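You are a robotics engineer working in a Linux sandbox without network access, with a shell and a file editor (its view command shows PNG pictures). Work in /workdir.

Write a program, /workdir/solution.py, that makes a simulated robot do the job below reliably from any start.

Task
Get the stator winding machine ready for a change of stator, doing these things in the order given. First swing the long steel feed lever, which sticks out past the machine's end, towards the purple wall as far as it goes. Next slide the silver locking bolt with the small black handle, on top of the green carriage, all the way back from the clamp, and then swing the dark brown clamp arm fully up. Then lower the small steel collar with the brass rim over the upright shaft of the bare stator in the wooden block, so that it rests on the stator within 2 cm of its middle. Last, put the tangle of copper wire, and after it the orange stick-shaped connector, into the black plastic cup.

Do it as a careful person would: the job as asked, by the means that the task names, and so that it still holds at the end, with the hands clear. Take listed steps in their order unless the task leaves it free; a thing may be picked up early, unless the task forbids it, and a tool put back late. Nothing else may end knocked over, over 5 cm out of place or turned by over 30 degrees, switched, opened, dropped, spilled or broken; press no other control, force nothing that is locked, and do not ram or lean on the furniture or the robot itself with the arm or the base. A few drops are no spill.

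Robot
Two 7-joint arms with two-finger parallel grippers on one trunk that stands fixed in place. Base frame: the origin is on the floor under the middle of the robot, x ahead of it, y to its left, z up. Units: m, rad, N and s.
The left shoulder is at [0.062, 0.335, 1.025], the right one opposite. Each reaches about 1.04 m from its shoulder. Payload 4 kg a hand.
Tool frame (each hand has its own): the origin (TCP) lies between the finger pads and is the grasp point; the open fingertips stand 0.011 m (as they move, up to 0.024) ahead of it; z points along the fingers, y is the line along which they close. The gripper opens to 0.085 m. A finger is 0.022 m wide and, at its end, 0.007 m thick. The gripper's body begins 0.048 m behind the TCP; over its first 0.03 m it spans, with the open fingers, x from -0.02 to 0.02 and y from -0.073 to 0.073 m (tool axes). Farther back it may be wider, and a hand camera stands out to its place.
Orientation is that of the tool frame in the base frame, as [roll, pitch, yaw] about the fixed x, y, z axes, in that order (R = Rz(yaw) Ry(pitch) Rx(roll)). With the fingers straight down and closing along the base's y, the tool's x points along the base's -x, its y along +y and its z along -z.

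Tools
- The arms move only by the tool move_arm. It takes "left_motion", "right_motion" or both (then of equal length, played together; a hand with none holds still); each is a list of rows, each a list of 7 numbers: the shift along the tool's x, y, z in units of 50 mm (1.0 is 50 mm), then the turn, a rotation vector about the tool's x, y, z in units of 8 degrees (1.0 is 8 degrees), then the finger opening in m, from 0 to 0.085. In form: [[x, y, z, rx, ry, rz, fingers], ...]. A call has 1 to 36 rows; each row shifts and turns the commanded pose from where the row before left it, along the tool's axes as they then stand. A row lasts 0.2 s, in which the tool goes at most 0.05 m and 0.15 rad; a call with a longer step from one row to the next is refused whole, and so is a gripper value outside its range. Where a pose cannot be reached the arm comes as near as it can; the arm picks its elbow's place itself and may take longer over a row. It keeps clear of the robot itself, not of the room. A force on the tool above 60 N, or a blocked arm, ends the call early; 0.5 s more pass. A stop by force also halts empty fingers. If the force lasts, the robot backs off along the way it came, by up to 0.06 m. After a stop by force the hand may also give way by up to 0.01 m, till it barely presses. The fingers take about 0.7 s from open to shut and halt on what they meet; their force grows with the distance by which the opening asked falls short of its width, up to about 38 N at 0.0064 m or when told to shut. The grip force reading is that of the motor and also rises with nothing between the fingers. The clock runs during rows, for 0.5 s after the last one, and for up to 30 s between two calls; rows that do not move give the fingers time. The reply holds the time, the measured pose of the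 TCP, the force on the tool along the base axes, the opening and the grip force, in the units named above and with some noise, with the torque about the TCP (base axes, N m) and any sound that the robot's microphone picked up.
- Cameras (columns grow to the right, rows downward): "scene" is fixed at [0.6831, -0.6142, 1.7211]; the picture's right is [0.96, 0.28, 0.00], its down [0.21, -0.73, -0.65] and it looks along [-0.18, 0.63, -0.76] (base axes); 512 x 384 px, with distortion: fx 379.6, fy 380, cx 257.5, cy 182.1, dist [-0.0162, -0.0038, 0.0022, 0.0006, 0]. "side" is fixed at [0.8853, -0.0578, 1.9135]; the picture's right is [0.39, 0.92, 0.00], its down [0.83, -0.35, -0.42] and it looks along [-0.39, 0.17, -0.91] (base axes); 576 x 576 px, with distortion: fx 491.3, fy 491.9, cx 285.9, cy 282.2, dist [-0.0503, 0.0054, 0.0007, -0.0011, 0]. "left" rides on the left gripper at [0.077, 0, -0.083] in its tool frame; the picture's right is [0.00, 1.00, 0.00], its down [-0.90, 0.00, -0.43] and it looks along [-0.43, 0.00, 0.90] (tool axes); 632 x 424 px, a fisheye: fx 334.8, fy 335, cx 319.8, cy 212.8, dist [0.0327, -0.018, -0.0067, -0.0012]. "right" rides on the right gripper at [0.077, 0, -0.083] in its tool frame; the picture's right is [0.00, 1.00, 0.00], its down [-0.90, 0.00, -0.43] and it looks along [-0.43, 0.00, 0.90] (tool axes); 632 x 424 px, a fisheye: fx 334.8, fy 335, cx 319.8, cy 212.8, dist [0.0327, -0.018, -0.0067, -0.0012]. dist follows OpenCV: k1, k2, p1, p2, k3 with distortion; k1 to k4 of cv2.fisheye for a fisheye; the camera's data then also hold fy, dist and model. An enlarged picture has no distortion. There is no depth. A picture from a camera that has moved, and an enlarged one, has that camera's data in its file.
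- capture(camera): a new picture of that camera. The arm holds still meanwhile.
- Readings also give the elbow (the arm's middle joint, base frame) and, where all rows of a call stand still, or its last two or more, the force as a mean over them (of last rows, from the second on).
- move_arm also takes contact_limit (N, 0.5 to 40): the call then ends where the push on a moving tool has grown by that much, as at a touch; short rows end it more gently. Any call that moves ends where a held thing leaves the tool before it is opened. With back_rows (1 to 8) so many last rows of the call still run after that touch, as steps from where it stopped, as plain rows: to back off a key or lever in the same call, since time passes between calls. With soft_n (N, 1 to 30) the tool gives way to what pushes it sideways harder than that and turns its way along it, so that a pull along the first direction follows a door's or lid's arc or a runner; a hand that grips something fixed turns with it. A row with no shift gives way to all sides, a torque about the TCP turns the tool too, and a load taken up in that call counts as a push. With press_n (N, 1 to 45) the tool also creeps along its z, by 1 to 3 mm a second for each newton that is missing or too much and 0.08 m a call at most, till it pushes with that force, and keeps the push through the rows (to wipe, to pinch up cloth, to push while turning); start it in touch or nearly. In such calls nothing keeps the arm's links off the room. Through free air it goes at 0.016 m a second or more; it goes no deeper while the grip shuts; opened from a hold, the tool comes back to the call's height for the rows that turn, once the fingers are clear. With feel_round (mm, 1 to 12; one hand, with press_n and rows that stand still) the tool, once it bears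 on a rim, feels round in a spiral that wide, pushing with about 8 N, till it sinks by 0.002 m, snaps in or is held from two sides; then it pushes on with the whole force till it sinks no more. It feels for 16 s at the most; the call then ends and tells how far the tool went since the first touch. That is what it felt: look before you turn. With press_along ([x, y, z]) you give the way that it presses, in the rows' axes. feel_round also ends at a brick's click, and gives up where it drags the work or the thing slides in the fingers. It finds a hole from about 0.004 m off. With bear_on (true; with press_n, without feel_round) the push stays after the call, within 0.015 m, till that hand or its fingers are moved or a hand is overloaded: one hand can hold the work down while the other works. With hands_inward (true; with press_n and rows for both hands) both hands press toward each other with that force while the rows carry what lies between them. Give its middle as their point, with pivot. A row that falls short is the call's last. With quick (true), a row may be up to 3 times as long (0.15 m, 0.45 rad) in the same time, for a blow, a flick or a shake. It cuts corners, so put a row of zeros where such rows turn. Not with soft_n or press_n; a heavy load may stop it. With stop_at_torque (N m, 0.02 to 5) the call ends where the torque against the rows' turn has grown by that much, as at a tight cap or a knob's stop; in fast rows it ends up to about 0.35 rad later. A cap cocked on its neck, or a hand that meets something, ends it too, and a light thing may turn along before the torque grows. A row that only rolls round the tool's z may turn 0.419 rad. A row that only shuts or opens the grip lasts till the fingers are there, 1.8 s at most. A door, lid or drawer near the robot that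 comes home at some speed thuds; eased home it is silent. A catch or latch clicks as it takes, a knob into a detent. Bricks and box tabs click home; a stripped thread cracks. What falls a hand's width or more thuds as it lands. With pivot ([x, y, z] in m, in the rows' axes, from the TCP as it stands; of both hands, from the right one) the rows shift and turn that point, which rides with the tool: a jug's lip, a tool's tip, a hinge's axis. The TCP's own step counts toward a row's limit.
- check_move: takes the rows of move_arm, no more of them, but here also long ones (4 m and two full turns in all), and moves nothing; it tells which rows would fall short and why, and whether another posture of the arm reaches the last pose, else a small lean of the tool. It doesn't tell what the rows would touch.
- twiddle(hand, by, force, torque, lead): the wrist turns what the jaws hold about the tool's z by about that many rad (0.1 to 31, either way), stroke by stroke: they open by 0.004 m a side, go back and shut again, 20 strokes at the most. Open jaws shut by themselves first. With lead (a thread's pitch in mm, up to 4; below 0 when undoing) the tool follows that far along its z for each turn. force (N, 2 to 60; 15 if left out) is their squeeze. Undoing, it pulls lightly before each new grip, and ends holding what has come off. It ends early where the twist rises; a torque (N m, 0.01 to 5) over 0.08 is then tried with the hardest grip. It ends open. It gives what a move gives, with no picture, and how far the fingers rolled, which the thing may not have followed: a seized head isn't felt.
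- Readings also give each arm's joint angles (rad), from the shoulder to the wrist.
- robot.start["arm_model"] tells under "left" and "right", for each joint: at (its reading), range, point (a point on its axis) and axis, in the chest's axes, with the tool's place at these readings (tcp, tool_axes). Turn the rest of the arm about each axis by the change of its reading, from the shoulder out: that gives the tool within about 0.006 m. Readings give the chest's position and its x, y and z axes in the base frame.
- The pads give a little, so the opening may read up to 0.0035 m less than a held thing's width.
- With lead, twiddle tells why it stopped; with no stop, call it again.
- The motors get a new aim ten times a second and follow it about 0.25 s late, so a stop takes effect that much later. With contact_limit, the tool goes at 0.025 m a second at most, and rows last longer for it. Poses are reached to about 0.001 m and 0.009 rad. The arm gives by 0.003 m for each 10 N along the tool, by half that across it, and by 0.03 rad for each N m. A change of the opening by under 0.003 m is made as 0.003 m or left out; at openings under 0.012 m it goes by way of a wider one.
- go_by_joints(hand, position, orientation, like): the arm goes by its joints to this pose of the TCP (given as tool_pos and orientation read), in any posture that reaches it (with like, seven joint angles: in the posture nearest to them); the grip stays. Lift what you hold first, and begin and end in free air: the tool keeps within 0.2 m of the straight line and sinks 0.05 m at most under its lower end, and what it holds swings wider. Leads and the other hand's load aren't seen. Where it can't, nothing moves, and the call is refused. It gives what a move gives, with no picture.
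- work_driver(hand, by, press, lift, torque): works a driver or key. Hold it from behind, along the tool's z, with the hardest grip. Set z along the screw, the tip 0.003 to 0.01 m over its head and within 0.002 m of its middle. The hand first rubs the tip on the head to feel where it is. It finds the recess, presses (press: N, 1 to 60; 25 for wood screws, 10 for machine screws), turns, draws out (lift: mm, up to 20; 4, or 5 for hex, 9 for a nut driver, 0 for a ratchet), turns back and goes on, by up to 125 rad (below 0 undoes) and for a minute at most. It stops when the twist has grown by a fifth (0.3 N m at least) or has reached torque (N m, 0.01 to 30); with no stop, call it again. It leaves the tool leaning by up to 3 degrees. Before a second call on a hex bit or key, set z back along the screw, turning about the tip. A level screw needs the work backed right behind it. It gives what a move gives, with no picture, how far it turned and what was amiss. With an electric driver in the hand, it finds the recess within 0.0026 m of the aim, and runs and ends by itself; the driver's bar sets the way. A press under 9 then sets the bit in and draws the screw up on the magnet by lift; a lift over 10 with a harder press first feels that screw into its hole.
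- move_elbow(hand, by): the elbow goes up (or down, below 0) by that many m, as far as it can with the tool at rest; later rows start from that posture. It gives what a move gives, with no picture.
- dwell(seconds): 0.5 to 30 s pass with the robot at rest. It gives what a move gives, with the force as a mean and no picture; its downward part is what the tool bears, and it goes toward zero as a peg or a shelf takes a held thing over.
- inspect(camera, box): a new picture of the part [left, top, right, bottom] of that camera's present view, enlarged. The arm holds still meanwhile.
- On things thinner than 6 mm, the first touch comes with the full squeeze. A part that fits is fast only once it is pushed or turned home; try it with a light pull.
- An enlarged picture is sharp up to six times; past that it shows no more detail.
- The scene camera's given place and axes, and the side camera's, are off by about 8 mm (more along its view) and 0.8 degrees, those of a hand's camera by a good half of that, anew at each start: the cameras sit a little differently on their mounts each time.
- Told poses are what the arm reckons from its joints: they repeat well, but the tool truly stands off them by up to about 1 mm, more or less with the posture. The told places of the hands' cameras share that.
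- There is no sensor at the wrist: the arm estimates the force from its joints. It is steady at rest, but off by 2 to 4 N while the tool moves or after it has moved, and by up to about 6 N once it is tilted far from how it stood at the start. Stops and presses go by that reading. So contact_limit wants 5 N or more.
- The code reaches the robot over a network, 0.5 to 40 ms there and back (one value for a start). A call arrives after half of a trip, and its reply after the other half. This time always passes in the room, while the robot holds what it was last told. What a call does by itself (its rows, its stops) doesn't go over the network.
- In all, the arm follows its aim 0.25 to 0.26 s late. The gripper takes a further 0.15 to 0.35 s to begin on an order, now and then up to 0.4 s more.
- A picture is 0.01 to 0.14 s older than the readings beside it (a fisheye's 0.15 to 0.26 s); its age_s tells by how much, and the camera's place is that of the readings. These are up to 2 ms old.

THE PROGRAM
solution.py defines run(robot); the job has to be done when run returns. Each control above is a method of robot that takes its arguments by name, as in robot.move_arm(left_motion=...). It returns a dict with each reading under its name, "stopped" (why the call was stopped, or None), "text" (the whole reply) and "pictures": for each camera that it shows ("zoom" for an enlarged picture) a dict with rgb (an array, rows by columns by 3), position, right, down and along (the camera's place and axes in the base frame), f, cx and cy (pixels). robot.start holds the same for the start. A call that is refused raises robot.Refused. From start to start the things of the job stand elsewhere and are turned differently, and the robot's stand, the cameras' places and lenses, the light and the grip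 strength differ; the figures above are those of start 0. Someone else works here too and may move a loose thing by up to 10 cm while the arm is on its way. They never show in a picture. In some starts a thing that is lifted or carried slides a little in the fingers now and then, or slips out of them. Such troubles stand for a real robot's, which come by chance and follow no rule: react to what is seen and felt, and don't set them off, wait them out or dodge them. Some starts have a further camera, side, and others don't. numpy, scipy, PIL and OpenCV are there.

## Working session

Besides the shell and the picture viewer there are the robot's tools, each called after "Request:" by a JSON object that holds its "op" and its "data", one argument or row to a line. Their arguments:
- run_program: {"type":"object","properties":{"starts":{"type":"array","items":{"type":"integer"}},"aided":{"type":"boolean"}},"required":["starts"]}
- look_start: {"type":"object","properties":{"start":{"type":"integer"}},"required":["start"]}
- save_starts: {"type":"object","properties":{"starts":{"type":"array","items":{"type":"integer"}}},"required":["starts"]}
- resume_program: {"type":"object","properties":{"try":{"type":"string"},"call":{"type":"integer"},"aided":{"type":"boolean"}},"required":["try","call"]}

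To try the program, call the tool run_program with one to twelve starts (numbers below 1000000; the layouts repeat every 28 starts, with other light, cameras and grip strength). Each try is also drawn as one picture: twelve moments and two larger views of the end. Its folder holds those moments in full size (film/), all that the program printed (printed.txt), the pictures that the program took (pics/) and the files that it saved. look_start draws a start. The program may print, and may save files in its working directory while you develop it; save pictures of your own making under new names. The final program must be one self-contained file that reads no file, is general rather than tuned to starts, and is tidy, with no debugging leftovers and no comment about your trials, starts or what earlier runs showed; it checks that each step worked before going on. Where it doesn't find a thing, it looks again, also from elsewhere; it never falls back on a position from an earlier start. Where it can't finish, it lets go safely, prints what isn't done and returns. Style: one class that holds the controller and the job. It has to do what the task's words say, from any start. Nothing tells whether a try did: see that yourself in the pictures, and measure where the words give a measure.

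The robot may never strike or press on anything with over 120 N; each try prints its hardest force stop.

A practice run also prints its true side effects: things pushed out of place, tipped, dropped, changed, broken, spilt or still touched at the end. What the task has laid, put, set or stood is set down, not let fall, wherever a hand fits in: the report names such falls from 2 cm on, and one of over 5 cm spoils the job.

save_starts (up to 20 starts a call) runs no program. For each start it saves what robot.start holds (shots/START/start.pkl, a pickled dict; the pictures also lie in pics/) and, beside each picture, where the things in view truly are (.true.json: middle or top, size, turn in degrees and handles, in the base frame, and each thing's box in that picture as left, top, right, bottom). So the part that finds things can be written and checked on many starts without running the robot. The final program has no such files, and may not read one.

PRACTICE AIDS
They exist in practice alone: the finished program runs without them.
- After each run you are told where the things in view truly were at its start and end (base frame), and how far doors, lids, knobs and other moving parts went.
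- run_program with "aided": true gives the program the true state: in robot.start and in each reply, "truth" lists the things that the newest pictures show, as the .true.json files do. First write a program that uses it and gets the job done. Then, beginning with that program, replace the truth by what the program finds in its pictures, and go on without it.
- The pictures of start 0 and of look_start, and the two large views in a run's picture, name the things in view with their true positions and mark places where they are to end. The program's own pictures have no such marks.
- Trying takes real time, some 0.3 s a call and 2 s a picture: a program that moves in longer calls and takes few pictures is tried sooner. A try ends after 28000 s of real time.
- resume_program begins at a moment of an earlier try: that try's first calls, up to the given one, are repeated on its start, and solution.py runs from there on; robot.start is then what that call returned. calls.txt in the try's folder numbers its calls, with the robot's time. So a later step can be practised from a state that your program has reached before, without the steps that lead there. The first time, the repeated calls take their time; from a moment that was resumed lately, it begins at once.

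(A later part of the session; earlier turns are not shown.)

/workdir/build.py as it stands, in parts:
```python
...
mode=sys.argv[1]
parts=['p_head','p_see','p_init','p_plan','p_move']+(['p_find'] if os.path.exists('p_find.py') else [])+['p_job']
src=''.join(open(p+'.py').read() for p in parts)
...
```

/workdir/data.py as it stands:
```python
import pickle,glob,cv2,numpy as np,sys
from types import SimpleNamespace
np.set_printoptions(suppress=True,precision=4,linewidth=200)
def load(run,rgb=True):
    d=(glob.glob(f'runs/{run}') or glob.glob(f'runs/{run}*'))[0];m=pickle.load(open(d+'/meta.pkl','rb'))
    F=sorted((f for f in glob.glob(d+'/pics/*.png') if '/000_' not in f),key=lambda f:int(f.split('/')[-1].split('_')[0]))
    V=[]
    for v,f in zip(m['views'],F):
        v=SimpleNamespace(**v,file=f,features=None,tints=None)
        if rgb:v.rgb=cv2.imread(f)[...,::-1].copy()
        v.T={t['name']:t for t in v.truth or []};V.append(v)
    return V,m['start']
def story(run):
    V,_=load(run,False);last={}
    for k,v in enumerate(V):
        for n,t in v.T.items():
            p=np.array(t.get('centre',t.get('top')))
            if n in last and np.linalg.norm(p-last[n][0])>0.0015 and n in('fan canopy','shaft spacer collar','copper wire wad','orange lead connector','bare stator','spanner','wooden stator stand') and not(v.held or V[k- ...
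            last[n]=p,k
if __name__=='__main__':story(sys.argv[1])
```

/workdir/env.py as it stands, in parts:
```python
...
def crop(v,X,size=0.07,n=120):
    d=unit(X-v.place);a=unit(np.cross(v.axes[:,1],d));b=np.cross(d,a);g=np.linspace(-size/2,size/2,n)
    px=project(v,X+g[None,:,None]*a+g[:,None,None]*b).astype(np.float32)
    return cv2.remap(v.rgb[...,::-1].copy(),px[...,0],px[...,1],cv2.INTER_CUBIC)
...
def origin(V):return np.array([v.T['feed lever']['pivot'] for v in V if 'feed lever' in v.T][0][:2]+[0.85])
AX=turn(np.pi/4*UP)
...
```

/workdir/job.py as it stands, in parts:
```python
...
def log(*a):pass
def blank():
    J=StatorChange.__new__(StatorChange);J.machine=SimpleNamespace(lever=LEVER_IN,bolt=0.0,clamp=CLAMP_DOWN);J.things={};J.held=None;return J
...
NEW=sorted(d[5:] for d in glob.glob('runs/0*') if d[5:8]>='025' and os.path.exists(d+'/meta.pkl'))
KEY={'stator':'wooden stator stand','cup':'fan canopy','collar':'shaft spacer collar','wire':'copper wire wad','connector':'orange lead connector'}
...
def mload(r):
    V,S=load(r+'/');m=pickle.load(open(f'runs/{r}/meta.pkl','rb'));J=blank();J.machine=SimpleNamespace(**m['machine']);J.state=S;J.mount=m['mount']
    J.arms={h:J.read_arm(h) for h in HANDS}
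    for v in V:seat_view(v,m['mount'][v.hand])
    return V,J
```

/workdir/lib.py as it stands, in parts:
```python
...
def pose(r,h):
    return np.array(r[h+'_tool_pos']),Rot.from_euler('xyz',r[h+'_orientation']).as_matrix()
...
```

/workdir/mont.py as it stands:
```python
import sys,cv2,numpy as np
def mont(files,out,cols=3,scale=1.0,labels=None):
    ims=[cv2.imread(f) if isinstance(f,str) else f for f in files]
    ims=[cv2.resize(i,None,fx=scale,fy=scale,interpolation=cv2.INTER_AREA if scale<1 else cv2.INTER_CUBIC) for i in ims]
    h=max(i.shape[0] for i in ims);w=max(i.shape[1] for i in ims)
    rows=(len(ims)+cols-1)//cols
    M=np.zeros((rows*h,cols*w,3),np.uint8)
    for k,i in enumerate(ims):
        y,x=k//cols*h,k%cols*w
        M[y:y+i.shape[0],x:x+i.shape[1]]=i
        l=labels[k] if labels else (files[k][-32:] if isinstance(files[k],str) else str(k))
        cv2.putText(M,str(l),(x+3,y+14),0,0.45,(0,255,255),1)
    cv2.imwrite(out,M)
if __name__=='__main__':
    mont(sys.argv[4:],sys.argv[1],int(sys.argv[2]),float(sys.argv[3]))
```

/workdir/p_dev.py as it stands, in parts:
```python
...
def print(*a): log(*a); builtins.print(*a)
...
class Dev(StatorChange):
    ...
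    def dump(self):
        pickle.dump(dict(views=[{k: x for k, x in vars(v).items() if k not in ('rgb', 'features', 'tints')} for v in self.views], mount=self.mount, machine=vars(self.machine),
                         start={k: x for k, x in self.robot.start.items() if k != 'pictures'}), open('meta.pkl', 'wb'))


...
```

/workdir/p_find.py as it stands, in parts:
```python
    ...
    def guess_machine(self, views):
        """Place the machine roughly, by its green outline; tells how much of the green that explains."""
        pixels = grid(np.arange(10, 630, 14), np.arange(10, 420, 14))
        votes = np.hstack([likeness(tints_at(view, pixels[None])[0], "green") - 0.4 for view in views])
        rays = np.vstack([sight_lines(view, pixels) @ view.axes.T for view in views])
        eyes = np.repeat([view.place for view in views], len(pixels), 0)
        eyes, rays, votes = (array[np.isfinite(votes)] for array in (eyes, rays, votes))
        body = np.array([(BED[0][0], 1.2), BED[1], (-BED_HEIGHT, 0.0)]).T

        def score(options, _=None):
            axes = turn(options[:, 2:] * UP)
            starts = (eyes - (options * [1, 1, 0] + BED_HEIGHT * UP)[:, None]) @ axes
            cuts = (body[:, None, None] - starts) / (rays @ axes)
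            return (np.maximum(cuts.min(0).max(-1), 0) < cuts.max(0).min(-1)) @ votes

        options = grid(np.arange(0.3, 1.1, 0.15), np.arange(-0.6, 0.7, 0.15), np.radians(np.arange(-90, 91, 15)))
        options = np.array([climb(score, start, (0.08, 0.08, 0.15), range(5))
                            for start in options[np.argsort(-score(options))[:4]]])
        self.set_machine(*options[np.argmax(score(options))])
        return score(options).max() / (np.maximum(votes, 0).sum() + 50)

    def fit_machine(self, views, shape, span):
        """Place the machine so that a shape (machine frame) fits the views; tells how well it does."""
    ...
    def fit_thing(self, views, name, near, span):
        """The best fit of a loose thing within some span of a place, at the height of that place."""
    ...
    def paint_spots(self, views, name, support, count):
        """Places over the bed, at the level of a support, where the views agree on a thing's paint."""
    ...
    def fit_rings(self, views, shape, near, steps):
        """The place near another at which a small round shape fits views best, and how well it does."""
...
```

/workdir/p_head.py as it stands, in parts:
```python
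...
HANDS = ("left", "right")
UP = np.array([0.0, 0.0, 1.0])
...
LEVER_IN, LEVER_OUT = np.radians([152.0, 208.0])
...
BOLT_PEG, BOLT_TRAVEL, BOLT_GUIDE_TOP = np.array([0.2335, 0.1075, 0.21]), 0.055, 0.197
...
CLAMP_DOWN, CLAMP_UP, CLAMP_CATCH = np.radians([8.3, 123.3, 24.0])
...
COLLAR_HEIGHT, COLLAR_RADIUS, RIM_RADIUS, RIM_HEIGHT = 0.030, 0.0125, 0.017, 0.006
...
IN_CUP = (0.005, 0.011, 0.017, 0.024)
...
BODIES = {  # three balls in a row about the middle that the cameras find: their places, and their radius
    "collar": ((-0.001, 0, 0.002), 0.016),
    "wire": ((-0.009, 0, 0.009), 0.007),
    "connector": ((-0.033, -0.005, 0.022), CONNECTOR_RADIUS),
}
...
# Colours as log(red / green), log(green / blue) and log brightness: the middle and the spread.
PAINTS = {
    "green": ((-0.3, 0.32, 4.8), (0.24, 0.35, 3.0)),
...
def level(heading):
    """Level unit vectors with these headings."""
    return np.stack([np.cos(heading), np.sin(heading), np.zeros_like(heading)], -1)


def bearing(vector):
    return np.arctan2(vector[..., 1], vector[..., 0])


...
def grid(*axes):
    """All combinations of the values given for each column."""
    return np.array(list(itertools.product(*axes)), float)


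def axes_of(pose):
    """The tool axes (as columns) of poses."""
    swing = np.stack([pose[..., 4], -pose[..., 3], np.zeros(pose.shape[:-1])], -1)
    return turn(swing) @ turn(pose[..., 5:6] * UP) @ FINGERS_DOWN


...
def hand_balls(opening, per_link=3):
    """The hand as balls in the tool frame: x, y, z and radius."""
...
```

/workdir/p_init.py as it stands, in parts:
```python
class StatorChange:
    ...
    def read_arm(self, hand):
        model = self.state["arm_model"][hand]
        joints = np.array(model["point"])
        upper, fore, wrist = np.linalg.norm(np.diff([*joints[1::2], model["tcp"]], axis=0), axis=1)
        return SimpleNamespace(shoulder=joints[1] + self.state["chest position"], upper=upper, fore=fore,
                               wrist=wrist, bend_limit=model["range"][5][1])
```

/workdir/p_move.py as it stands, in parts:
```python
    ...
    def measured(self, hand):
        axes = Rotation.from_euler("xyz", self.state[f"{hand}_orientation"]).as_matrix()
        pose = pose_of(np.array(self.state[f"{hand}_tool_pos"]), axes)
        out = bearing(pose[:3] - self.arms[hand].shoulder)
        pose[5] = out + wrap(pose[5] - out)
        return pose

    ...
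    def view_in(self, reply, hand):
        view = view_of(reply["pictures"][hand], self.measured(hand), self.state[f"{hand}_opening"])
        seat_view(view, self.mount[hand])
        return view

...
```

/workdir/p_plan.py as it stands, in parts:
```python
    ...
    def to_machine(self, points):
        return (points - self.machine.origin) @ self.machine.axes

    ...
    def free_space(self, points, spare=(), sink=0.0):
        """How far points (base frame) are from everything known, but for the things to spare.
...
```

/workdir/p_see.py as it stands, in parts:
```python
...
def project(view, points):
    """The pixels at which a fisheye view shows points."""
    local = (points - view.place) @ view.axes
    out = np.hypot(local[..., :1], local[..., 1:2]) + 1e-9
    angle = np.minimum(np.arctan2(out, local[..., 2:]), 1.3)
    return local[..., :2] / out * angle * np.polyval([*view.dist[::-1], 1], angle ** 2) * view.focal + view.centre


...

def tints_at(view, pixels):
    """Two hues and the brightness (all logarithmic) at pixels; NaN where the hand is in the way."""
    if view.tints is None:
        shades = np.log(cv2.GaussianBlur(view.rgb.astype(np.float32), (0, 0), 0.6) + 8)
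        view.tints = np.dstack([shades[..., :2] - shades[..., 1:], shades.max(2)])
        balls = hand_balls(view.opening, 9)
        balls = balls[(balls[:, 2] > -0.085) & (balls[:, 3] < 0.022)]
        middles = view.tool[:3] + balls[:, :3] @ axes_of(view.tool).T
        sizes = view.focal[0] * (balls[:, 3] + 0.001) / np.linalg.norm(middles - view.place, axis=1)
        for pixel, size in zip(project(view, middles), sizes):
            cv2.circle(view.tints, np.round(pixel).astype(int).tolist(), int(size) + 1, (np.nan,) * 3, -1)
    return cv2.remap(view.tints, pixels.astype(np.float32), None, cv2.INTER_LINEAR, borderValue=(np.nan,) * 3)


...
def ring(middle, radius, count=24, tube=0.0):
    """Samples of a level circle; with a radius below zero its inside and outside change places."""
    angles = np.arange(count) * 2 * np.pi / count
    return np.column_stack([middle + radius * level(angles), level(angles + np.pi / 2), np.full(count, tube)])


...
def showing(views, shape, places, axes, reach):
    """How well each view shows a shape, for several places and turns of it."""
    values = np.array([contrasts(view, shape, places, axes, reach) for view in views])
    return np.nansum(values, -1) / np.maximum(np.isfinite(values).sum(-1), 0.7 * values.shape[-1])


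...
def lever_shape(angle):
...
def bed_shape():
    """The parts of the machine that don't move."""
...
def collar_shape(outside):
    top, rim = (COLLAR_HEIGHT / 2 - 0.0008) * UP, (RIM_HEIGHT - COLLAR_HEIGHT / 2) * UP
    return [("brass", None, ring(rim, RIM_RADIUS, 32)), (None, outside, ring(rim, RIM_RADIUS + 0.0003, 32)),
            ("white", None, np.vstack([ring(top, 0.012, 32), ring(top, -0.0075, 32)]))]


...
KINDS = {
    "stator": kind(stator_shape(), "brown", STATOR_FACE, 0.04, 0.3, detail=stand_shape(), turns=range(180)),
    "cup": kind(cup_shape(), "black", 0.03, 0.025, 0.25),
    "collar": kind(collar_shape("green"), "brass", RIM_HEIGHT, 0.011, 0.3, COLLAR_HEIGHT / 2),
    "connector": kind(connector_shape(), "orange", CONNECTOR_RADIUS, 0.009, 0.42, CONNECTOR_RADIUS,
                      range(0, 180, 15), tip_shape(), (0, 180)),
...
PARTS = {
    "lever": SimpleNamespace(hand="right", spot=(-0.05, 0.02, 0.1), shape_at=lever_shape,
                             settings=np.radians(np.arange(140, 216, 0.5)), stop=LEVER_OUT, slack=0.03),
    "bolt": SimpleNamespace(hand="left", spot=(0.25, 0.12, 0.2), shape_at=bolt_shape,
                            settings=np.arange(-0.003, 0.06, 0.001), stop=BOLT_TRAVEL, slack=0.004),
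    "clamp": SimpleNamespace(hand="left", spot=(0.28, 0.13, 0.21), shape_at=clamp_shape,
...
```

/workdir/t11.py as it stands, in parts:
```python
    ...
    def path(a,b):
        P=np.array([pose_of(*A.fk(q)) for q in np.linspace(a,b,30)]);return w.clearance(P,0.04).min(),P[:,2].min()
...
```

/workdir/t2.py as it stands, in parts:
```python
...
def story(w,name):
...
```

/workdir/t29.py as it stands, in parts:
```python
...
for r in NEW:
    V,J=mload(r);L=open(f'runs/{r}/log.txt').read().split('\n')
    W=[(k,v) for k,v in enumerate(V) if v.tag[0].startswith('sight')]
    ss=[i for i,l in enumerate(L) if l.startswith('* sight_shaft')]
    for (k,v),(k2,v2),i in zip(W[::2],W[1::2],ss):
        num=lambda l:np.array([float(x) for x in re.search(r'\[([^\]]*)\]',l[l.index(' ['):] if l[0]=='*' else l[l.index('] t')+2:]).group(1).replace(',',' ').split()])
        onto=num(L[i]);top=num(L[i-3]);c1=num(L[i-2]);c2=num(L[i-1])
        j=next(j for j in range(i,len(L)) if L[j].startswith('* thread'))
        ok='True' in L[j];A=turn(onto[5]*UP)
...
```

```bash
cd /workdir; cat t2.py | head -40; cat >> job.py <<'E'
def layout(s):
    S=pickle.load(open(f'shots/{s}/start.pkl','rb'));import json
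    T={}
    for f in glob.glob(f'shots/{s}/pics/*.true.json'):
        d=json.load(open(f));d=d['things'] if isinstance(d,dict) else d
        for t in d:T[t['name']]=t
    J=blank();J.state=S;J.arms={h:J.read_arm(h) for h in HANDS};J.aim={h:J.measured(h) for h in HANDS};J.grip=dict.fromkeys(HANDS,0.05)
    J.machine=SimpleNamespace(origin=np.array(T['feed lever']['pivot'][:2]+[0.85]),axes=AX,lever=LEVER_OUT,bolt=BOLT_TRAVEL,clamp=CLAMP_UP)
    for n,k in KEY.items():
        t=T.get(k) or T['canopy black'];p=np.array(t.get('centre') or t['top']);p[2]=0.85+KINDS[n].middle
        J.things[n]=SimpleNamespace(place=p,heading=np.radians(t['yaw']+(90 if n=='connector' else 0)))
    return J
def nearest(J,pose,opening,spare=(),n=4):
    balls=hand_balls(opening);P=pose[:3]+balls[:,:3]@axes_of(pose).T;g=J.free_space(P,spare,0.007*(balls[:,3]<0.005))-balls[:,3]
    for k in np.argsort(g)[:n]:print('  gap %.1f'%(g[k]*1e3),'ball',np.round(balls[k]*1e3),'at',np.round(J.to_machine(P[k])*1e3))
E
cat > t30.py <<'E'
from job import *
J=layout(22);J.things['collar'].place=np.array([0.719,0.070,0.865])
nearest(J,np.array([0.717, 0.077, 0.881, 0.328, -0.902, -1.222]),0.036,('collar',),8)
print()
nearest(J,np.array([0.7164, 0.0793, 0.885, 0.328, -0.902, -1.222]),0.036,('collar',),8)
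story('027_start22/')
E
python3 t30.py; grep "plan_take" runs/027_start22/log.txt | cut -c1-120; grep "stopped in" runs/027_start22/log.txt | cut -c1-75 | tail -12
```

```text
import pickle,time,sys
src=open('p_head.py').read()+open('p_see.py').read()+'''
class W:
    def __init__(self,start):
        self.arms={}
        for hand in HANDS:
            m=start['arm_model'][hand];j=np.array(m['point'])
            d=lambda a,b:np.linalg.norm(np.subtract(a,b))
            self.arms[hand]=SimpleNamespace(shoulder=j[1]+start['chest position'],upper=d(j[3],j[1]),fore=d(j[5],j[3]),wrist=d(m['tcp'],j[5]),bend_limit=m['range'][5][1])
'''+open('p_plan.py').read()
exec(src)
from truth_tab import truth
np.set_printoptions(suppress=True,precision=3,linewidth=200)
def world(s):
    T=truth(s)
    if 'fan canopy' not in T:T['fan canopy']={'centre':T['canopy black']['top']}
    w=W(pickle.load(open(f'shots/{s}/start.pkl','rb')))
    w.machine=SimpleNamespace(origin=np.array(T['feed lever']['pivot'][:2]+[0.85]),axes=turn(np.pi/4*UP),lever=LEVER_OUT,bolt=BOLT_TRAVEL,clamp=CLAMP_UP)
    th=lambda n,z=None,dy=0:SimpleNamespace(place=np.array(T[n]['centre'][:2]+[z or T[n]['centre'][2]]),heading=np.radians(T[n].get('yaw',0)+dy))
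    w.things=dict(stator=th('wooden stator stand',0.85),cup=th('fan canopy',0.85),collar=th('shaft spacer collar'),wire=th('copper wire wad'),connector=th('orange lead connector',0.8565,90))
    w.things['connector'].place+=0.005*level(w.things['connector'].heading);w.held=None
    return w
def desc(g):
    p=g.way[0];return f"{g.hand[0]} h{wrap(p[5]-np.pi/4)*57.3:.0f} t{np.linalg.norm(p[3:5])*57.3:.0f} g{g.gap*1e3:.0f} m{g.merit*1e3:.0f}"
def story(w,name):
    out=''
    for _ in range(3):
        g=w.plan_take(name,[])
        if not g:return out+f' | {name[:4]} NONE'
        if g.pull is None:break
        out+=f' | DRAG {desc(g)} {(g.pull@w.machine.axes*1000)[:2].round()}';w.things[name].place=w.things[name].place+g.pull
    H=w.hold_on(name,g.hand,g.way[0],g.opening-0.011);del w.things[name];D=w.plan_seat(H) if name=='collar' else w.plan_drop(H)
    return out+f' | {name[:4]} {desc(g)} -> '+(desc(D) if D else 'NONE')
if __name__=='__main__':
  for s in (2,5,6,9,10,11,13,14,15,16,18,22,23,27):
    w=world(s);t=time.time()
    print(s,*[story(w,n) for n in('collar','wire','connector')],'%.1fs'%(time.time()-t),flush=True)
  gap -1.5 ball [ 7. 22. 19.  4.] at [133. 103.  26.]
  gap -0.2 ball [  7. -52. -50.   8.] at [224. 123.  65.]
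  gap 5.0 ball [ 7. 22. 11.  4.] at [136. 109.  31.]
  gap 5.4 ball [ -7. -44. -28.   8.] at [212. 118.  41.]
  gap 5.4 ball [ -7. -44. -28.   8.] at [212. 118.  41.]
  gap 6.7 ball [-7. 22. 19.  4.] at [137. 110.  14.]
  gap 7.1 ball [ -7. -52. -50.   8.] at [227. 131.  54.]
  gap 8.7 ball [  7. -44. -28.   8.] at [209. 110.  53.]

  gap 0.7 ball [ 7. 22. 19.  4.] at [134. 105.  30.]
  gap 1.8 ball [  7. -52. -50.   8.] at [225. 125.  69.]
  gap 4.7 ball [ -7. -44. -28.   8.] at [213. 120.  45.]
  gap 4.7 ball [ -7. -44. -28.   8.] at [213. 120.  45.]
  gap 7.3 ball [ 7. 22. 11.  4.] at [137. 111.  35.]
  gap 7.5 ball [  7. -44. -28.   8.] at [210. 112.  57.]
  gap 7.5 ball [  7. -44. -28.   8.] at [210. 112.  57.]
  gap 9.0 ball [-7. 22. 19.  4.] at [138. 112.  18.]
19 94 ['watch:collar', 'take:collar'] shaft spacer collar (seen 18) [ 21. -63.   0.] [0.719 0.07  0.865] -38.0 0
* plan_take collar <left [0.692, 0.136, 0.892, 0.492, -0.179, -0.349] o0.036 gap6.5 m6.4 pullNone>   
* plan_take collar <left [0.716, 0.078, 0.881, 0.328, -0.902, -1.222] o0.036 gap1.5 m2.0 pullNone>   
* plan_take collar <left [0.717, 0.077, 0.881, 0.328, -0.902, -1.222] o0.036 gap0.2 m0.8 pullNone>   
* plan_take collar <left [0.717, 0.077, 0.881, 0.328, -0.902, -1.222] o0.036 gap0.2 m-7.2 pullNone>   
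* plan_take collar <left [0.717, 0.077, 0.881, 0.328, -0.902, -1.222] o0.036 gap0.2 m-15.2 pullNone>   
* plan_take collar <left [0.717, 0.077, 0.881, 0.328, -0.902, -1.222] o0.036 gap0.4 m-23.1 pullNone>   
* plan_take collar <left [0.716, 0.077, 0.881, 0.328, -0.902, -1.222] o0.036 gap0.4 m-31.1 pullNone>   
* plan_take collar <left [0.716, 0.077, 0.881, 0.328, -0.902, -1.222] o0.036 gap0.5 m-38.9 pullNone>   
* plan_take collar <left [0.716, 0.077, 0.881, 0.328, -0.902, -1.222] o0.036 gap0.4 m-47.1 pullNone>   
* plan_take collar <left [0.716, 0.077, 0.881, 0.328, -0.902, -1.222] o0.036 gap0.4 m-55.1 pullNone>   
* plan_take collar <left [0.716, 0.077, 0.881, 0.328, -0.902, -1.222] o0.036 gap0.5 m-62.9 pullNone>   
* plan_take collar <left [0.716, 0.077, 0.881, 0.328, -0.902, -1.222] o0.036 gap0.4 m-71.1 pullNone>   
* plan_take collar <left [0.716, 0.077, 0.881, 0.328, -0.902, -1.222] o0.036 gap0.4 m-79.1 pullNone>   
* plan_take collar <left [0.717, 0.077, 0.881, 0.328, -0.902, -1.222] o0.036 gap0.4 m-87.1 pullNone>   
  [39] t100 r n15 [0.6086, -0.3655, 0.9397] F[-3.4, 1.8, 0.7] o0.0275 g2.6 
  [121] t261 l n2 [0.7164, 0.0793, 0.885] F[0.4, 3.2, 2.2] o0.036 g0.2 q[-0
  [132] t276 l n2 [0.7168, 0.0798, 0.8843] F[1.1, 2.2, 1.1] o0.036 g0.1 q[-
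  [143] t292 l n2 [0.7159, 0.079, 0.8849] F[0.2, 2.0, 0.2] o0.036 g0.8 q[-0
  [176] t340 l n2 [0.7159, 0.0789, 0.8858] F[0.5, 1.5, 1.0] o0.0364 g0.2 q[
  [187] t356 l n2 [0.7163, 0.0795, 0.8857] F[-0.2, 1.7, 2.5] o0.0364 g0.1 q
  [198] t373 l n2 [0.7161, 0.0791, 0.8849] F[0.0, 1.6, 0.8] o0.036 g0.1 q[-
  [209] t389 l n2 [0.7164, 0.0794, 0.885] F[1.1, 0.2, 0.7] o0.0364 g0.6 q[-
  [220] t405 l n2 [0.7162, 0.0793, 0.8851] F[0.9, 2.2, 1.2] o0.0364 g0.5 q[
  [231] t421 l n2 [0.7161, 0.0792, 0.8852] F[-0.1, 1.2, 1.8] o0.0364 g0.3 q
  [242] t440 l n2 [0.7165, 0.0793, 0.8855] F[0.2, 2.3, 1.3] o0.0364 g0.5 q[
```

```bash
cd /workdir; cat > t31.py <<'E'
from job import *
def raw(v,P):
    return tints_at(v,project(v,P)[None])[0]
out={}
for r in NEW+['027_start25']:
    try:V,J=mload(r)
    except Exception as e:continue
    J.things={}
    for h in HANDS:
        W=[v for v in V if v.hand==h];R={}
        G=[]
        for v in W[:5]:
            t=tints_at(v,grid(np.arange(10,630,8),np.arange(10,420,8))[None])[0];t=t[np.isfinite(t[:,0])];G.append(t[(t[:,1]-t[:,0]>0.3)&(t[:,2]>4)])
        R['green']=np.median(np.vstack(G),0)
        F=[]
        for v in W[:5]:
            s=np.log(v.rgb.astype(float)+8);tt=np.dstack([s[...,:2]-s[...,1:],s.max(2)]);m=np.isnan(cv2.erode(np.nan_to_num(np.isnan(v.tints[...,0]).astype(np.float32)),np.ones((13,13)))/cv2.erode(np.isnan(v.tints[...,0]).astype(np.float32),np.ones((13,13))))
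            F.append(tt[~m])
        R['finger']=np.median(np.vstack(F),0)
        for name in('collar','wire','connector'):
            S=[]
            for v in W:
                t=v.T.get(KEY[name])
                if not t or v.held or v.tag[0]!='watch:'+name:continue
                p=np.array(t['centre']);f=J.fit_thing([v],name,np.r_[p[:2],0.85+KINDS[name].middle],0.006);p=f.place
                if name=='collar':P=ring(p+(RIM_HEIGHT-0.015)*UP,0.0155)[:,:3]
                elif name=='wire':P=p+grid(np.linspace(-.006,.006,7),np.linspace(-.006,.006,7),(0.002,))
                else:P=p+np.outer(np.linspace(-.02,.02,20),level(f.heading))+0.003*UP
                S.append(raw(v,P))
            if S:R[name]=np.nanmedian(np.vstack(S),0)
        out[r,h]=R
        print(r[:3],r[9:],h[0],*[k[:3]+' %5.2f %5.2f %.1f |'%tuple(x) for k,x in R.items()])
pickle.dump(out,open('v/col.pkl','wb'))
E
python3 t31.py 2>&1 | grep -v Warn
```

```text
  s=np.log(v.rgb.astype(float)+8);tt=np.dstack([s[...,:2]-s[...,1:],s.max(2)]);m=np.isnan(cv2.erode(np.nan_to_num(np.isnan(v.tints[...,0]).astype(np.float32)),np.ones((13,13)))/cv2.erode(np.isnan(v.tints[...,0]).astype(np.float32),np.ones((13,13))))
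  if S:R[name]=np.nanmedian(np.vstack(S),0)
025 10 l gre -0.27  0.40 4.7 | fin  0.06  0.00 4.2 |
025 10 r gre -0.27  0.40 4.6 | fin  0.05  0.00 4.1 |
025 9 l gre -0.29  0.39 4.9 | fin  0.04  0.03 4.5 |
025 9 r gre -0.28  0.37 4.9 | fin  0.04 -0.01 4.4 |
026 10 l gre -0.27  0.40 4.7 | fin  0.06  0.00 4.2 | col  0.18  0.44 4.6 | wir  0.42  0.29 4.9 |
026 10 r gre -0.27  0.40 4.6 | fin  0.06  0.00 4.1 | con  0.54  0.46 5.1 |
026 11 l gre -0.31  0.38 4.8 | fin  0.00 -0.01 4.3 | col  0.11  0.41 4.5 | wir  0.38  0.27 5.0 |
026 11 r gre -0.30  0.36 4.8 | fin  0.01 -0.02 4.3 | con  0.50  0.42 5.1 |
026 13 l gre -0.32  0.38 4.8 | fin  0.01  0.00 4.4 | col  0.14  0.41 4.6 | wir  0.38  0.26 4.9 | con  0.49  0.45 5.2 |
026 13 r gre -0.30  0.38 4.9 | fin  0.02  0.00 4.3 |
026 14 l gre -0.27  0.40 4.7 | fin  0.03  0.01 4.5 | col  0.17  0.36 4.6 |
026 14 r gre -0.31  0.39 4.7 | fin  0.00  0.00 4.1 |
026 15 l gre -0.25  0.42 4.7 | fin  0.08  0.05 4.3 | col  0.19  0.43 4.5 | wir  0.41  0.29 4.8 | con  0.54  0.46 5.1 |
026 15 r gre -0.29  0.40 4.9 | fin  0.03  0.03 4.4 |
026 16 l gre -0.20  0.44 4.9 | fin  0.11  0.05 4.5 | col  0.25  0.49 4.9 | wir  0.49  0.34 4.9 | con  0.61  0.50 5.1 |
026 16 r gre -0.27  0.41 4.8 | fin  0.03  0.00 4.3 | con   nan   nan nan |
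026 5 l gre -0.30  0.36 4.7 | fin  0.03 -0.01 4.3 | col  0.16  0.37 4.6 | wir  0.39  0.25 4.9 |
026 5 r gre -0.23  0.41 4.7 | fin  0.09  0.02 4.3 | con  0.57  0.47 5.2 |
026 6 l gre -0.27  0.40 4.8 | fin  0.02  0.02 4.5 | col  0.15  0.32 4.7 | wir  0.38  0.28 5.0 |
026 6 r gre -0.24  0.41 5.0 | fin  0.06  0.02 4.5 | wir  0.43  0.31 5.1 | con  0.53  0.48 5.4 |
027 12 l gre -0.35  0.36 4.4 | fin -0.02 -0.04 3.9 | col  0.14  0.38 4.0 | wir  0.38  0.24 4.5 | con  0.50  0.41 4.7 |
027 12 r gre -0.28  0.35 4.7 | fin  0.04 -0.04 4.2 |
027 17 l gre -0.29  0.38 4.8 | fin  0.02 -0.02 4.4 | col  0.14  0.37 4.6 | wir  0.41  0.26 4.9 |
027 17 r gre -0.21  0.43 4.6 | fin  0.11  0.01 4.1 | con  0.59  0.48 5.0 |
027 18 l gre -0.26  0.40 4.7 | fin  0.05  0.03 4.4 | col  0.18  0.41 4.7 | wir  0.41  0.29 5.0 |
027 18 r gre -0.23  0.42 4.8 | fin  0.10  0.03 4.2 | con  0.57  0.47 5.2 |
027 19 l gre -0.28  0.37 4.7 | fin  0.04  0.00 4.2 | col  0.18  0.45 4.5 | wir  0.41  0.28 4.9 | con  0.55  0.45 5.1 |
027 19 r gre -0.26  0.41 4.7 | fin  0.07  0.01 4.2 |
027 20 l gre -0.32  0.39 4.8 | fin -0.01  0.00 4.4 | col  0.08  0.41 4.6 | wir  0.37  0.31 4.7 | con  0.52  0.46 5.0 |
027 20 r gre -0.26  0.40 4.9 | fin  0.04  0.00 4.6 |
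027 21 l gre -0.27  0.39 4.7 | fin  0.04  0.01 4.3 | col  0.18  0.40 4.4 | wir  0.41  0.28 4.8 |
027 21 r gre -0.25  0.44 4.7 | fin  0.07  0.05 4.2 | con  0.54  0.49 5.2 |
027 22 l gre -0.29  0.37 4.7 | fin  0.03 -0.01 4.4 | col  0.14  0.39 4.7 |
027 22 r gre -0.28  0.37 4.7 | fin  0.04 -0.02 4.2 |
027 23 l gre -0.29  0.41 4.6 | fin  0.04  0.05 4.3 | col  0.17  0.42 4.4 | wir  0.43  0.31 4.9 |
027 23 r gre -0.28  0.39 4.7 | fin  0.05  0.01 4.2 | con  0.53  0.45 5.0 |
027 24 l gre -0.30  0.42 4.8 | fin  0.03  0.03 4.2 | col  0.10  0.44 4.7 | wir  0.42  0.32 4.8 | con  0.53  0.49 5.1 |
027 24 r gre -0.29  0.41 4.8 | fin  0.04  0.02 4.1 |
027 26 l gre -0.29  0.38 4.8 | fin  0.01 -0.01 4.5 | col  0.15  0.40 4.5 | wir  0.40  0.25 4.9 |
027 26 r gre -0.28  0.36 4.8 | fin  0.02 -0.03 4.3 | con  0.51  0.39 5.0 |
027 27 l gre -0.28  0.40 4.8 | fin  0.05  0.03 4.4 | col  0.16  0.43 4.6 | wir  0.41  0.30 5.0 | con  0.53  0.47 5.2 |
027 27 r gre -0.28  0.39 4.8 | fin  0.05  0.00 4.2 |
```

```bash
cd /workdir; cat > t32.py <<'E'
from job import *
for r in ('026_start16','026_start6','027_start12','026_start14'):
    V,J=mload(r);o=[]
    for v in [v for v in V if v.hand=='left'][:34:2]:
        t=tints_at(v,grid(np.arange(10,630,8),np.arange(10,420,8))[None])[0];t=t[np.isfinite(t[:,0])];g=t[(t[:,1]-t[:,0]>0.35)]
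        o.append([*np.median(g,0),len(g)/len(t),np.log(v.rgb.mean())])
    print(r);print(np.round(o,2).T)
E
python3 t32.py 2>&1 | grep -v Warn
```

```text
026_start16
[[-0.22 -0.18 -0.18 -0.17 -0.24 -0.23 -0.19 -0.19 -0.2  -0.19 -0.16 -0.17 -0.26 -0.16 -0.17 -0.19 -0.16]
 [ 0.43  0.44  0.45  0.44  0.43  0.47  0.44  0.45  0.45  0.43  0.48  0.46  0.49  0.48  0.46  0.46  0.48]
 [ 4.61  4.92  4.85  4.91  4.77  5.04  4.73  4.91  4.81  4.95  4.65  4.75  5.01  4.69  4.78  4.9   4.55]
 [ 0.28  0.33  0.31  0.3   0.33  0.23  0.41  0.36  0.4   0.31  0.58  0.42  0.47  0.6   0.46  0.31  0.6 ]
 [ 4.45  4.63  4.55  4.76  4.63  4.57  4.58  4.78  4.65  4.8   4.38  4.5   4.86  4.44  4.51  4.61  4.29]]
026_start6
[[-0.27 -0.29 -0.27 -0.27 -0.26 -0.28 -0.26 -0.26 -0.27 -0.27 -0.25 -0.26 -0.27 -0.24 -0.27]
 [ 0.4   0.42  0.39  0.39  0.38  0.39  0.38  0.39  0.4   0.42  0.37  0.39  0.39  0.39  0.4 ]
 [ 4.69  5.06  4.73  4.71  4.86  4.78  4.87  4.74  4.78  4.81  4.87  4.99  4.86  4.78  4.92]
 [ 0.28  0.37  0.32  0.41  0.36  0.38  0.41  0.7   0.36  0.25  0.47  0.4   0.47  0.44  0.43]
 [ 4.49  4.81  4.46  4.55  4.76  4.63  4.6   4.38  4.51  4.62  4.47  4.59  4.6   4.46  4.53]]
027_start12
[[-0.34 -0.37 -0.34 -0.33 -0.34 -0.35 -0.34 -0.34 -0.33 -0.32 -0.33 -0.33 -0.34 -0.34 -0.32 -0.31]
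 [ 0.35  0.4   0.35  0.34  0.35  0.36  0.34  0.35  0.33  0.35  0.36  0.35  0.35  0.37  0.35  0.33]
 [ 4.24  4.47  4.2   4.37  4.22  4.33  4.15  4.25  4.32  4.2   4.45  4.27  4.38  4.2   4.24  4.26]
 [ 0.29  0.37  0.33  0.4   0.37  0.41  0.71  0.33  0.37  0.43  0.43  0.32  0.41  0.5   0.35  0.36]
 [ 4.02  4.16  3.89  4.11  4.04  4.14  3.69  3.95  3.85  3.81  3.95  3.83  4.    3.81  3.95  3.8 ]]
026_start14
[[-0.27 -0.3  -0.27 -0.27 -0.26 -0.28 -0.26 -0.29 -0.27 -0.26 -0.32 -0.25 -0.26 -0.27 -0.26 -0.28 -0.26]
 [ 0.4   0.43  0.39  0.38  0.38  0.4   0.39  0.41  0.39  0.4   0.46  0.39  0.4   0.4   0.39  0.41  0.39]
 [ 4.57  4.97  4.62  4.73  4.74  4.64  4.52  4.61  4.7   4.45  4.81  4.5   4.45  4.63  4.52  4.69  4.59]
 [ 0.3   0.37  0.32  0.39  0.37  0.41  0.7   0.55  0.42  0.63  0.51  0.48  0.63  0.29  0.42  0.48  0.44]
 [ 4.43  4.73  4.39  4.53  4.57  4.5   4.18  4.35  4.42  4.05  4.6   4.18  4.06  4.4   4.24  4.42  4.26]]
```

```bash
cd /workdir; free -g | head -2; python3 - <<'E'
def sub(f,a,b):
    s=open(f).read();assert s.count(a)==1,(f,a,s.count(a));open(f,'w').write(s.replace(a,b))
sub('p_see.py','''def tints_at(view, pixels):
    """Two hues and the brightness (all logarithmic) at pixels; NaN where the hand is in the way."""
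    if view.tints is None:
        shades = np.log(cv2.GaussianBlur(view.rgb.astype(np.float32), (0, 0), 0.6) + 8)
        view.tints = np.dstack([shades[..., :2] - shades[..., 1:], shades.max(2)])
''','''def balanced_tints(rgb):
    """Two hues and the brightness (all logarithmic) of a picture, balanced on the machine's green."""
    shades = np.log(cv2.GaussianBlur(rgb.astype(np.float32), (0, 0), 0.6) + 8)
    tints = np.dstack([shades[..., :2] - shades[..., 1:], shades.max(2)])
    green = tints[tints[..., 1] - tints[..., 0] > 0.35]
    if len(green) > 5000:
        tints += MACHINE_GREEN - np.median(green, 0)
    return tints


def tints_at(view, pixels):
    """A view's tints at pixels; NaN where the hand is in the way."""
    if view.tints is None:
        view.tints = balanced_tints(view.rgb)
''')
sub('p_head.py','''PAINTS = {''','''MACHINE_GREEN = np.array([-0.28, 0.39, 4.75])
PAINTS = {''')
E
cat > bench.py <<'E'
from job import *
import sys,multiprocessing as mp
def tp(v,name):
    t=v.T.get(KEY[name]) or (v.T.get('canopy black') if name=='cup' else None)
    if not t:return None
    p=np.array(t.get('centre') or t['top'])
    if name in('stator','cup'):p[2]=0.85
    return p
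def anyp(W,name):return next((p for p in (tp(v,name) for v in W) if p is not None),None)
def one(r):
    V,J=mload(r);R=[]
    S=[v for v in V if 'survey' in v.tag[:2]][:10]
    def both(W,name,sup,tag):
        p=anyp(W,name)
        if p is None:return
        K=KINDS[name];F=[J.fit_thing(W,name,s,0.8*K.size) for su in sup for s in J.paint_spots(W,name,su,8 if name in BODIES else 3)]
        d=[np.linalg.norm((f.place-p)[:2]) for f in F]
        R.append((tag+name,max([f.quality for f,x in zip(F,d) if x<0.012],default=0),max([f.quality for f,x in zip(F,d) if x>0.03],default=0)))
    for name in KINDS:both(S,name,(0.0,),'survey ')
    for k,v in enumerate(V):
        t=v.tag
        if t[0].startswith('watch') or t[0].startswith('lay_in'):
            name=t[0].split(':')[1] if t[0][0]=='w' else 'cup';p=tp(v,name)
            if p is None or p[2]>0.87 or p[2]<0.8:continue
            px=project(v,p[None])[0]
            if not(30<px[0]<600 and 30<px[1]<380) or (name!='cup' and np.isnan(tints_at(v,px[None,None])).any()) or np.linalg.norm(px-[320,290])>130:continue
            p[2]=0.85+KINDS[name].middle
            q=J.fit_thing([v],name,p,0.012).quality
            f=max(J.fit_thing([v],name,p+(0.045+KINDS[name].size)*level(a),0.012).quality for a in(0.,2.,4.))
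            R.append(('near '+name,q,f))
        if t[0]=='look' and t[1].startswith('lay_in') and V[k-1].tag[0]!='look':
            W=[w for w in V[k:k+2] if w.tag[1]==t[1]]
            if len(W)>1:both(W,t[1].split(':')[1],IN_CUP,'cup ')
        if t[0]=='look' and t[1]=='collar_is_on' and V[k-1].tag[0]!='look':
            W=[w for w in V[k:k+2] if w.tag[1]==t[1]];p=anyp(S,'stator')+0.144*UP
            R.append(('seated',J.fit_rings(W,collar_shape('brown'),p,[.001,.001,0])[1],J.fit_rings(S[:5],collar_shape('brown'),p,[.001,.001,0])[1]))
    return [(r,)+x for x in R]
if __name__=='__main__':
    with mp.Pool(2) as P:A=sum(P.map(one,NEW),[])
    for tag in sorted({a[1] for a in A}):
        B=[a for a in A if a[1]==tag];q=sorted((round(a[2],2),a[0][9:]) for a in B);f=sorted(((round(a[3],2),a[0][9:]) for a in B),reverse=True)
        print('%-17s n%d med %.2f low'%(tag,len(B),np.median([a[2] for a in B])),*['%.2f(%s)'%x for x in q[:4]],' false',*['%.2f(%s)'%x for x in f[:3]])
E
export OMP_NUM_THREADS=1; time python3 bench.py 2>&1 | grep -v Warn
```

```text
               total        used        free      shared  buff/cache   available
Mem:               3           0           3           0           0           3
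cup connector     n14 med 0.62 low 0.48(11) 0.51(13) 0.51(21) 0.57(20)  false 0.12(26) 0.11(9) 0.10(5)
cup wire          n18 med 0.50 low 0.44(5) 0.47(11) 0.48(13) 0.49(10)  false 0.33(16) 0.29(10) 0.28(5)
near collar       n94 med 0.74 low 0.52(19) 0.54(16) 0.54(16) 0.54(20)  false 0.14(16) 0.11(16) 0.11(16)
near connector    n34 med 0.82 low 0.68(11) 0.69(12) 0.69(12) 0.70(10)  false 0.35(15) 0.30(21) 0.30(13)
near cup          n37 med 0.57 low 0.36(16) 0.40(15) 0.41(19) 0.41(19)  false 0.10(6) 0.08(23) 0.07(10)
near wire         n51 med 0.53 low 0.39(26) 0.43(27) 0.46(19) 0.46(24)  false 0.24(13) 0.22(5) 0.22(20)
seated            n20 med 0.31 low 0.22(6) 0.23(20) 0.23(5) 0.27(16)  false 0.05(6) 0.05(27) 0.05(26)
survey collar     n21 med 0.69 low 0.64(5) 0.65(16) 0.65(6) 0.66(18)  false 0.18(24) 0.17(19) 0.15(22)
survey connector  n21 med 0.86 low 0.77(20) 0.78(12) 0.81(15) 0.81(19)  false 0.12(26) 0.11(16) 0.09(5)
survey cup        n21 med 0.59 low 0.48(16) 0.48(24) 0.49(20) 0.50(15)  false 0.16(16) 0.13(9) 0.13(24)
survey stator     n21 med 0.46 low 0.44(10) 0.44(19) 0.45(10) 0.45(11)  false 0.20(5) 0.20(23) 0.20(17)
survey wire       n21 med 0.69 low 0.58(6) 0.60(15) 0.62(11) 0.62(26)  false 0.37(27) 0.37(26) 0.37(21)
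real	1m50.628s
user	3m10.164s
sys	0m1.601s
```

```bash
cd /workdir; python3 - <<'E'
def sub(f,a,b):
    s=open(f).read();assert s.count(a)==1,(f,a,s.count(a));open(f,'w').write(s.replace(a,b))
sub('p_find.py','''        eyes, rays, votes = (array[np.isfinite(votes)] for array in (eyes, rays, votes))
''','''        eyes, rays, votes = (array[np.isfinite(votes)][::-(-len(views) // 2)] for array in (eyes, rays, votes))
''')
E
cat > t33.py <<'E'
from job import *
import multiprocessing as mp
def one(r):
    V,J=mload(r);o=origin(V);J.things={};out=r[9:]
    S0=J.state;W0=[]
    for h in HANDS:
        import json
        d=json.load(open(f'runs/{r}/pics/000_{h}.json')) if os.path.exists(f'runs/{r}/pics/000_{h}.json') else None
        P=pickle.load(open(f'shots/{r.split("start")[1]}/start.pkl','rb'))
        W0.append(J.view_in(P,h))
    S=[v for v in V if 'survey' in v.tag[:2]][:10]
    m=SimpleNamespace(**vars(J.machine))
    for W in (W0,S,W0+S):
        q=J.guess_machine(W);out+=' | %.2f %s %.0f'%(q,((J.machine.origin-o)[:2]*1000).round(),np.degrees(bearing(J.machine.axes[:,0]))-45)
    J.guess_machine(W0);J.machine.lever=LEVER_IN
    out+=' M%.2f'%J.fit_machine(S,bed_shape()+lever_shape(LEVER_IN),3);J.machine=m
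    for k,v in enumerate(V):
        if v.tag[0]=='look' and v.tag[1].startswith('look_at_part') and V[k-1].tag[:3]!=v.tag[:3]:
            name=v.tag[1].split(':')[1];part=PARTS[name];W=V[k:k+2]
            sc=np.array([showing(W,part.shape_at(s),m.origin[None],m.axes[None],3).mean() for s in part.settings]);b=part.settings[sc.argmax()]
            out+=' %s%.2f/%.2f'%(name[0],sc.max(),sc[np.abs(part.settings-b)>3*part.slack].max())
    return out
if __name__=='__main__':
    with mp.Pool(2) as P:print('\n'.join(P.map(one,NEW)))
E
time python3 t33.py 2>&1 | grep -v Warn
```

```text
10 | 0.56 [-8.  1.] -2 | 0.54 [ 42. -49.] 6 | 0.57 [ 7. -9.] 2 M0.44 l0.67/0.40 b0.45/0.26 b0.50/0.25 c0.38/0.11
9 | 0.59 [-3.  1.] 0 | 0.55 [ 87. -69.] 9 | 0.60 [-8. -4.] 0 M0.52 l0.65/0.38 b0.45/0.29 b0.54/0.31 c0.32/0.13
10 | 0.56 [-3. -9.] 0 | 0.53 [ 47. -39.] 4 | 0.59 [-3.  1.] 0 M0.43 l0.61/0.37 b0.44/0.25 b0.50/0.25 c0.42/0.18
11 | 0.51 [-2. -3.] 1 | 0.58 [3. 2.] 1 | 0.55 [13. -3.] 2 M0.40 l0.43/0.31 b0.49/0.31 b0.60/0.32 c0.29/0.12
13 | 0.53 [-7.  2.] 0 | 0.57 [  8. -18.] 3 | 0.60 [ 13. -23.] 3 M0.46 l0.45/0.27 b0.48/0.33 b0.54/0.32 c0.31/0.13
14 | 0.53 [-2. -4.] -2 | 0.60 [-2.  1.] -1 | 0.58 [-2.  1.] -1 M0.49 l0.67/0.38 b0.51/0.30 b0.46/0.29 c0.28/0.12
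15 | 0.51 [-2.  1.] 1 | 0.62 [3. 1.] 1 | 0.61 [3. 1.] 0 M0.47 l0.37/0.26 b0.47/0.33 b0.55/0.32 c0.34/0.13
16 | 0.57 [2. 1.] 0 | 0.54 [  7. -19.] 3 | 0.54 [ 27. -24.] 5 M0.42 l0.34/0.21 b0.41/0.33 b0.50/0.32 c0.30/0.15
5 | 0.55 [-3.  2.] -1 | 0.56 [2. 2.] 1 | 0.54 [-3. -3.] 1 M0.51 l0.55/0.35 b0.55/0.31 b0.45/0.27 c0.41/0.18
6 | 0.57 [-2.  2.] -0 | 0.53 [ 18. -28.] 2 | 0.58 [ 3. -3.] 1 M0.47 l0.43/0.29 b0.42/0.31 b0.51/0.28 c0.27/0.14
12 | 0.52 [-7. -4.] 1 | 0.54 [-2.  1.] 0 | 0.55 [-2.  1.] 0 M0.47 l0.49/0.31 b0.54/0.33 b0.59/0.31 c0.30/0.15
17 | 0.55 [-2.  2.] -1 | 0.55 [3. 2.] 1 | 0.56 [ 18. -13.] 4 M0.52 l0.52/0.31 b0.47/0.37 b0.57/0.34 c0.28/0.15
18 | 0.51 [-2. -3.] 0 | 0.58 [ 98. -58.] 12 | 0.55 [-2. -3.] 0 M0.50 l0.64/0.36 b0.48/0.29 b0.54/0.26 c0.24/0.15
19 | 0.48 [-2.  1.] 0 | 0.61 [23. 21.] 1 | 0.62 [-2.  1.] 0 M0.44 l0.56/0.33 b0.51/0.29 b0.56/0.31 c0.29/0.13
20 | 0.55 [-3.  6.] -1 | 0.59 [2. 1.] 0 | 0.58 [2. 1.] 0 M0.42 l0.55/0.32 b0.47/0.32 b0.47/0.33 c0.32/0.13
21 | 0.53 [-2.  2.] 1 | 0.57 [-2.  2.] -1 | 0.57 [-2.  2.] -0 M0.53 l0.57/0.33 b0.48/0.35 b0.59/0.34 c0.28/0.13
22 | 0.58 [-2. -4.] -2 | 0.56 [-2. -4.] 0 | 0.55 [3. 6.] -0 M0.50 l0.48/0.31 b0.47/0.32 b0.59/0.33 c0.28/0.12
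23 | 0.56 [ 7. -3.] 0 | 0.57 [2. 2.] 0 | 0.56 [ 2. -3.] 0 M0.50 l0.49/0.28 b0.47/0.27 b0.56/0.26 c0.36/0.13
24 | 0.52 [7. 1.] 1 | 0.60 [42. 51.] -1 | 0.60 [-3. -4.] 1 M0.41 l0.30/0.25 b0.49/0.31 b0.57/0.33 c0.41/0.11
26 | 0.48 [3. 1.] -0 | 0.63 [8. 6.] -1 | 0.58 [3. 1.] -1 M0.42 l0.52/0.28 b0.43/0.30 b0.43/0.31 c0.31/0.16
27 | 0.55 [2. 6.] -2 | 0.54 [ 87. -49.] 10 | 0.55 [ 42. -39.] 5 M0.49 l0.55/0.34 b0.49/0.30 b0.57/0.32 c0.35/0.14
real	2m21.207s
user	3m12.560s
sys	0m52.962s
```

```bash
cd /workdir; cat > t34.py <<'E'
from job import *
P=[]
for r in NEW:
    V,J=mload(r);L=open(f'runs/{r}/log.txt').read().split('\n')
    W=[v for v in V if v.tag[0].startswith('sight')]
    ss=[i for i,l in enumerate(L) if l.startswith('* sight_shaft')]
    num=lambda l:np.array([float(x) for x in re.search(r'\[([^\]]*)\]',l[l.index(' ['):] if l[0]=='*' else l[l.index('] t')+2:]).group(1).replace(',',' ').split()])
    for a,b,i in zip(W[::2],W[1::2],ss):
        j=next(j for j in range(i,len(L)) if L[j].startswith('* thread'))
        P.append((r,a,b,num(L[i-3]),num(L[i-2]),num(L[j-2]) if 'True' in L[j] else None))
pickle.dump(P,open('v/sight.pkl','wb'))
I=[crop(p[1],p[4]+0.005*UP,0.05,220) for p in P[:24]]
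mont(I,'v/a.png',6,1,[p[0][9:] for p in P])
E
python3 t34.py
```

```text
(no output)
```

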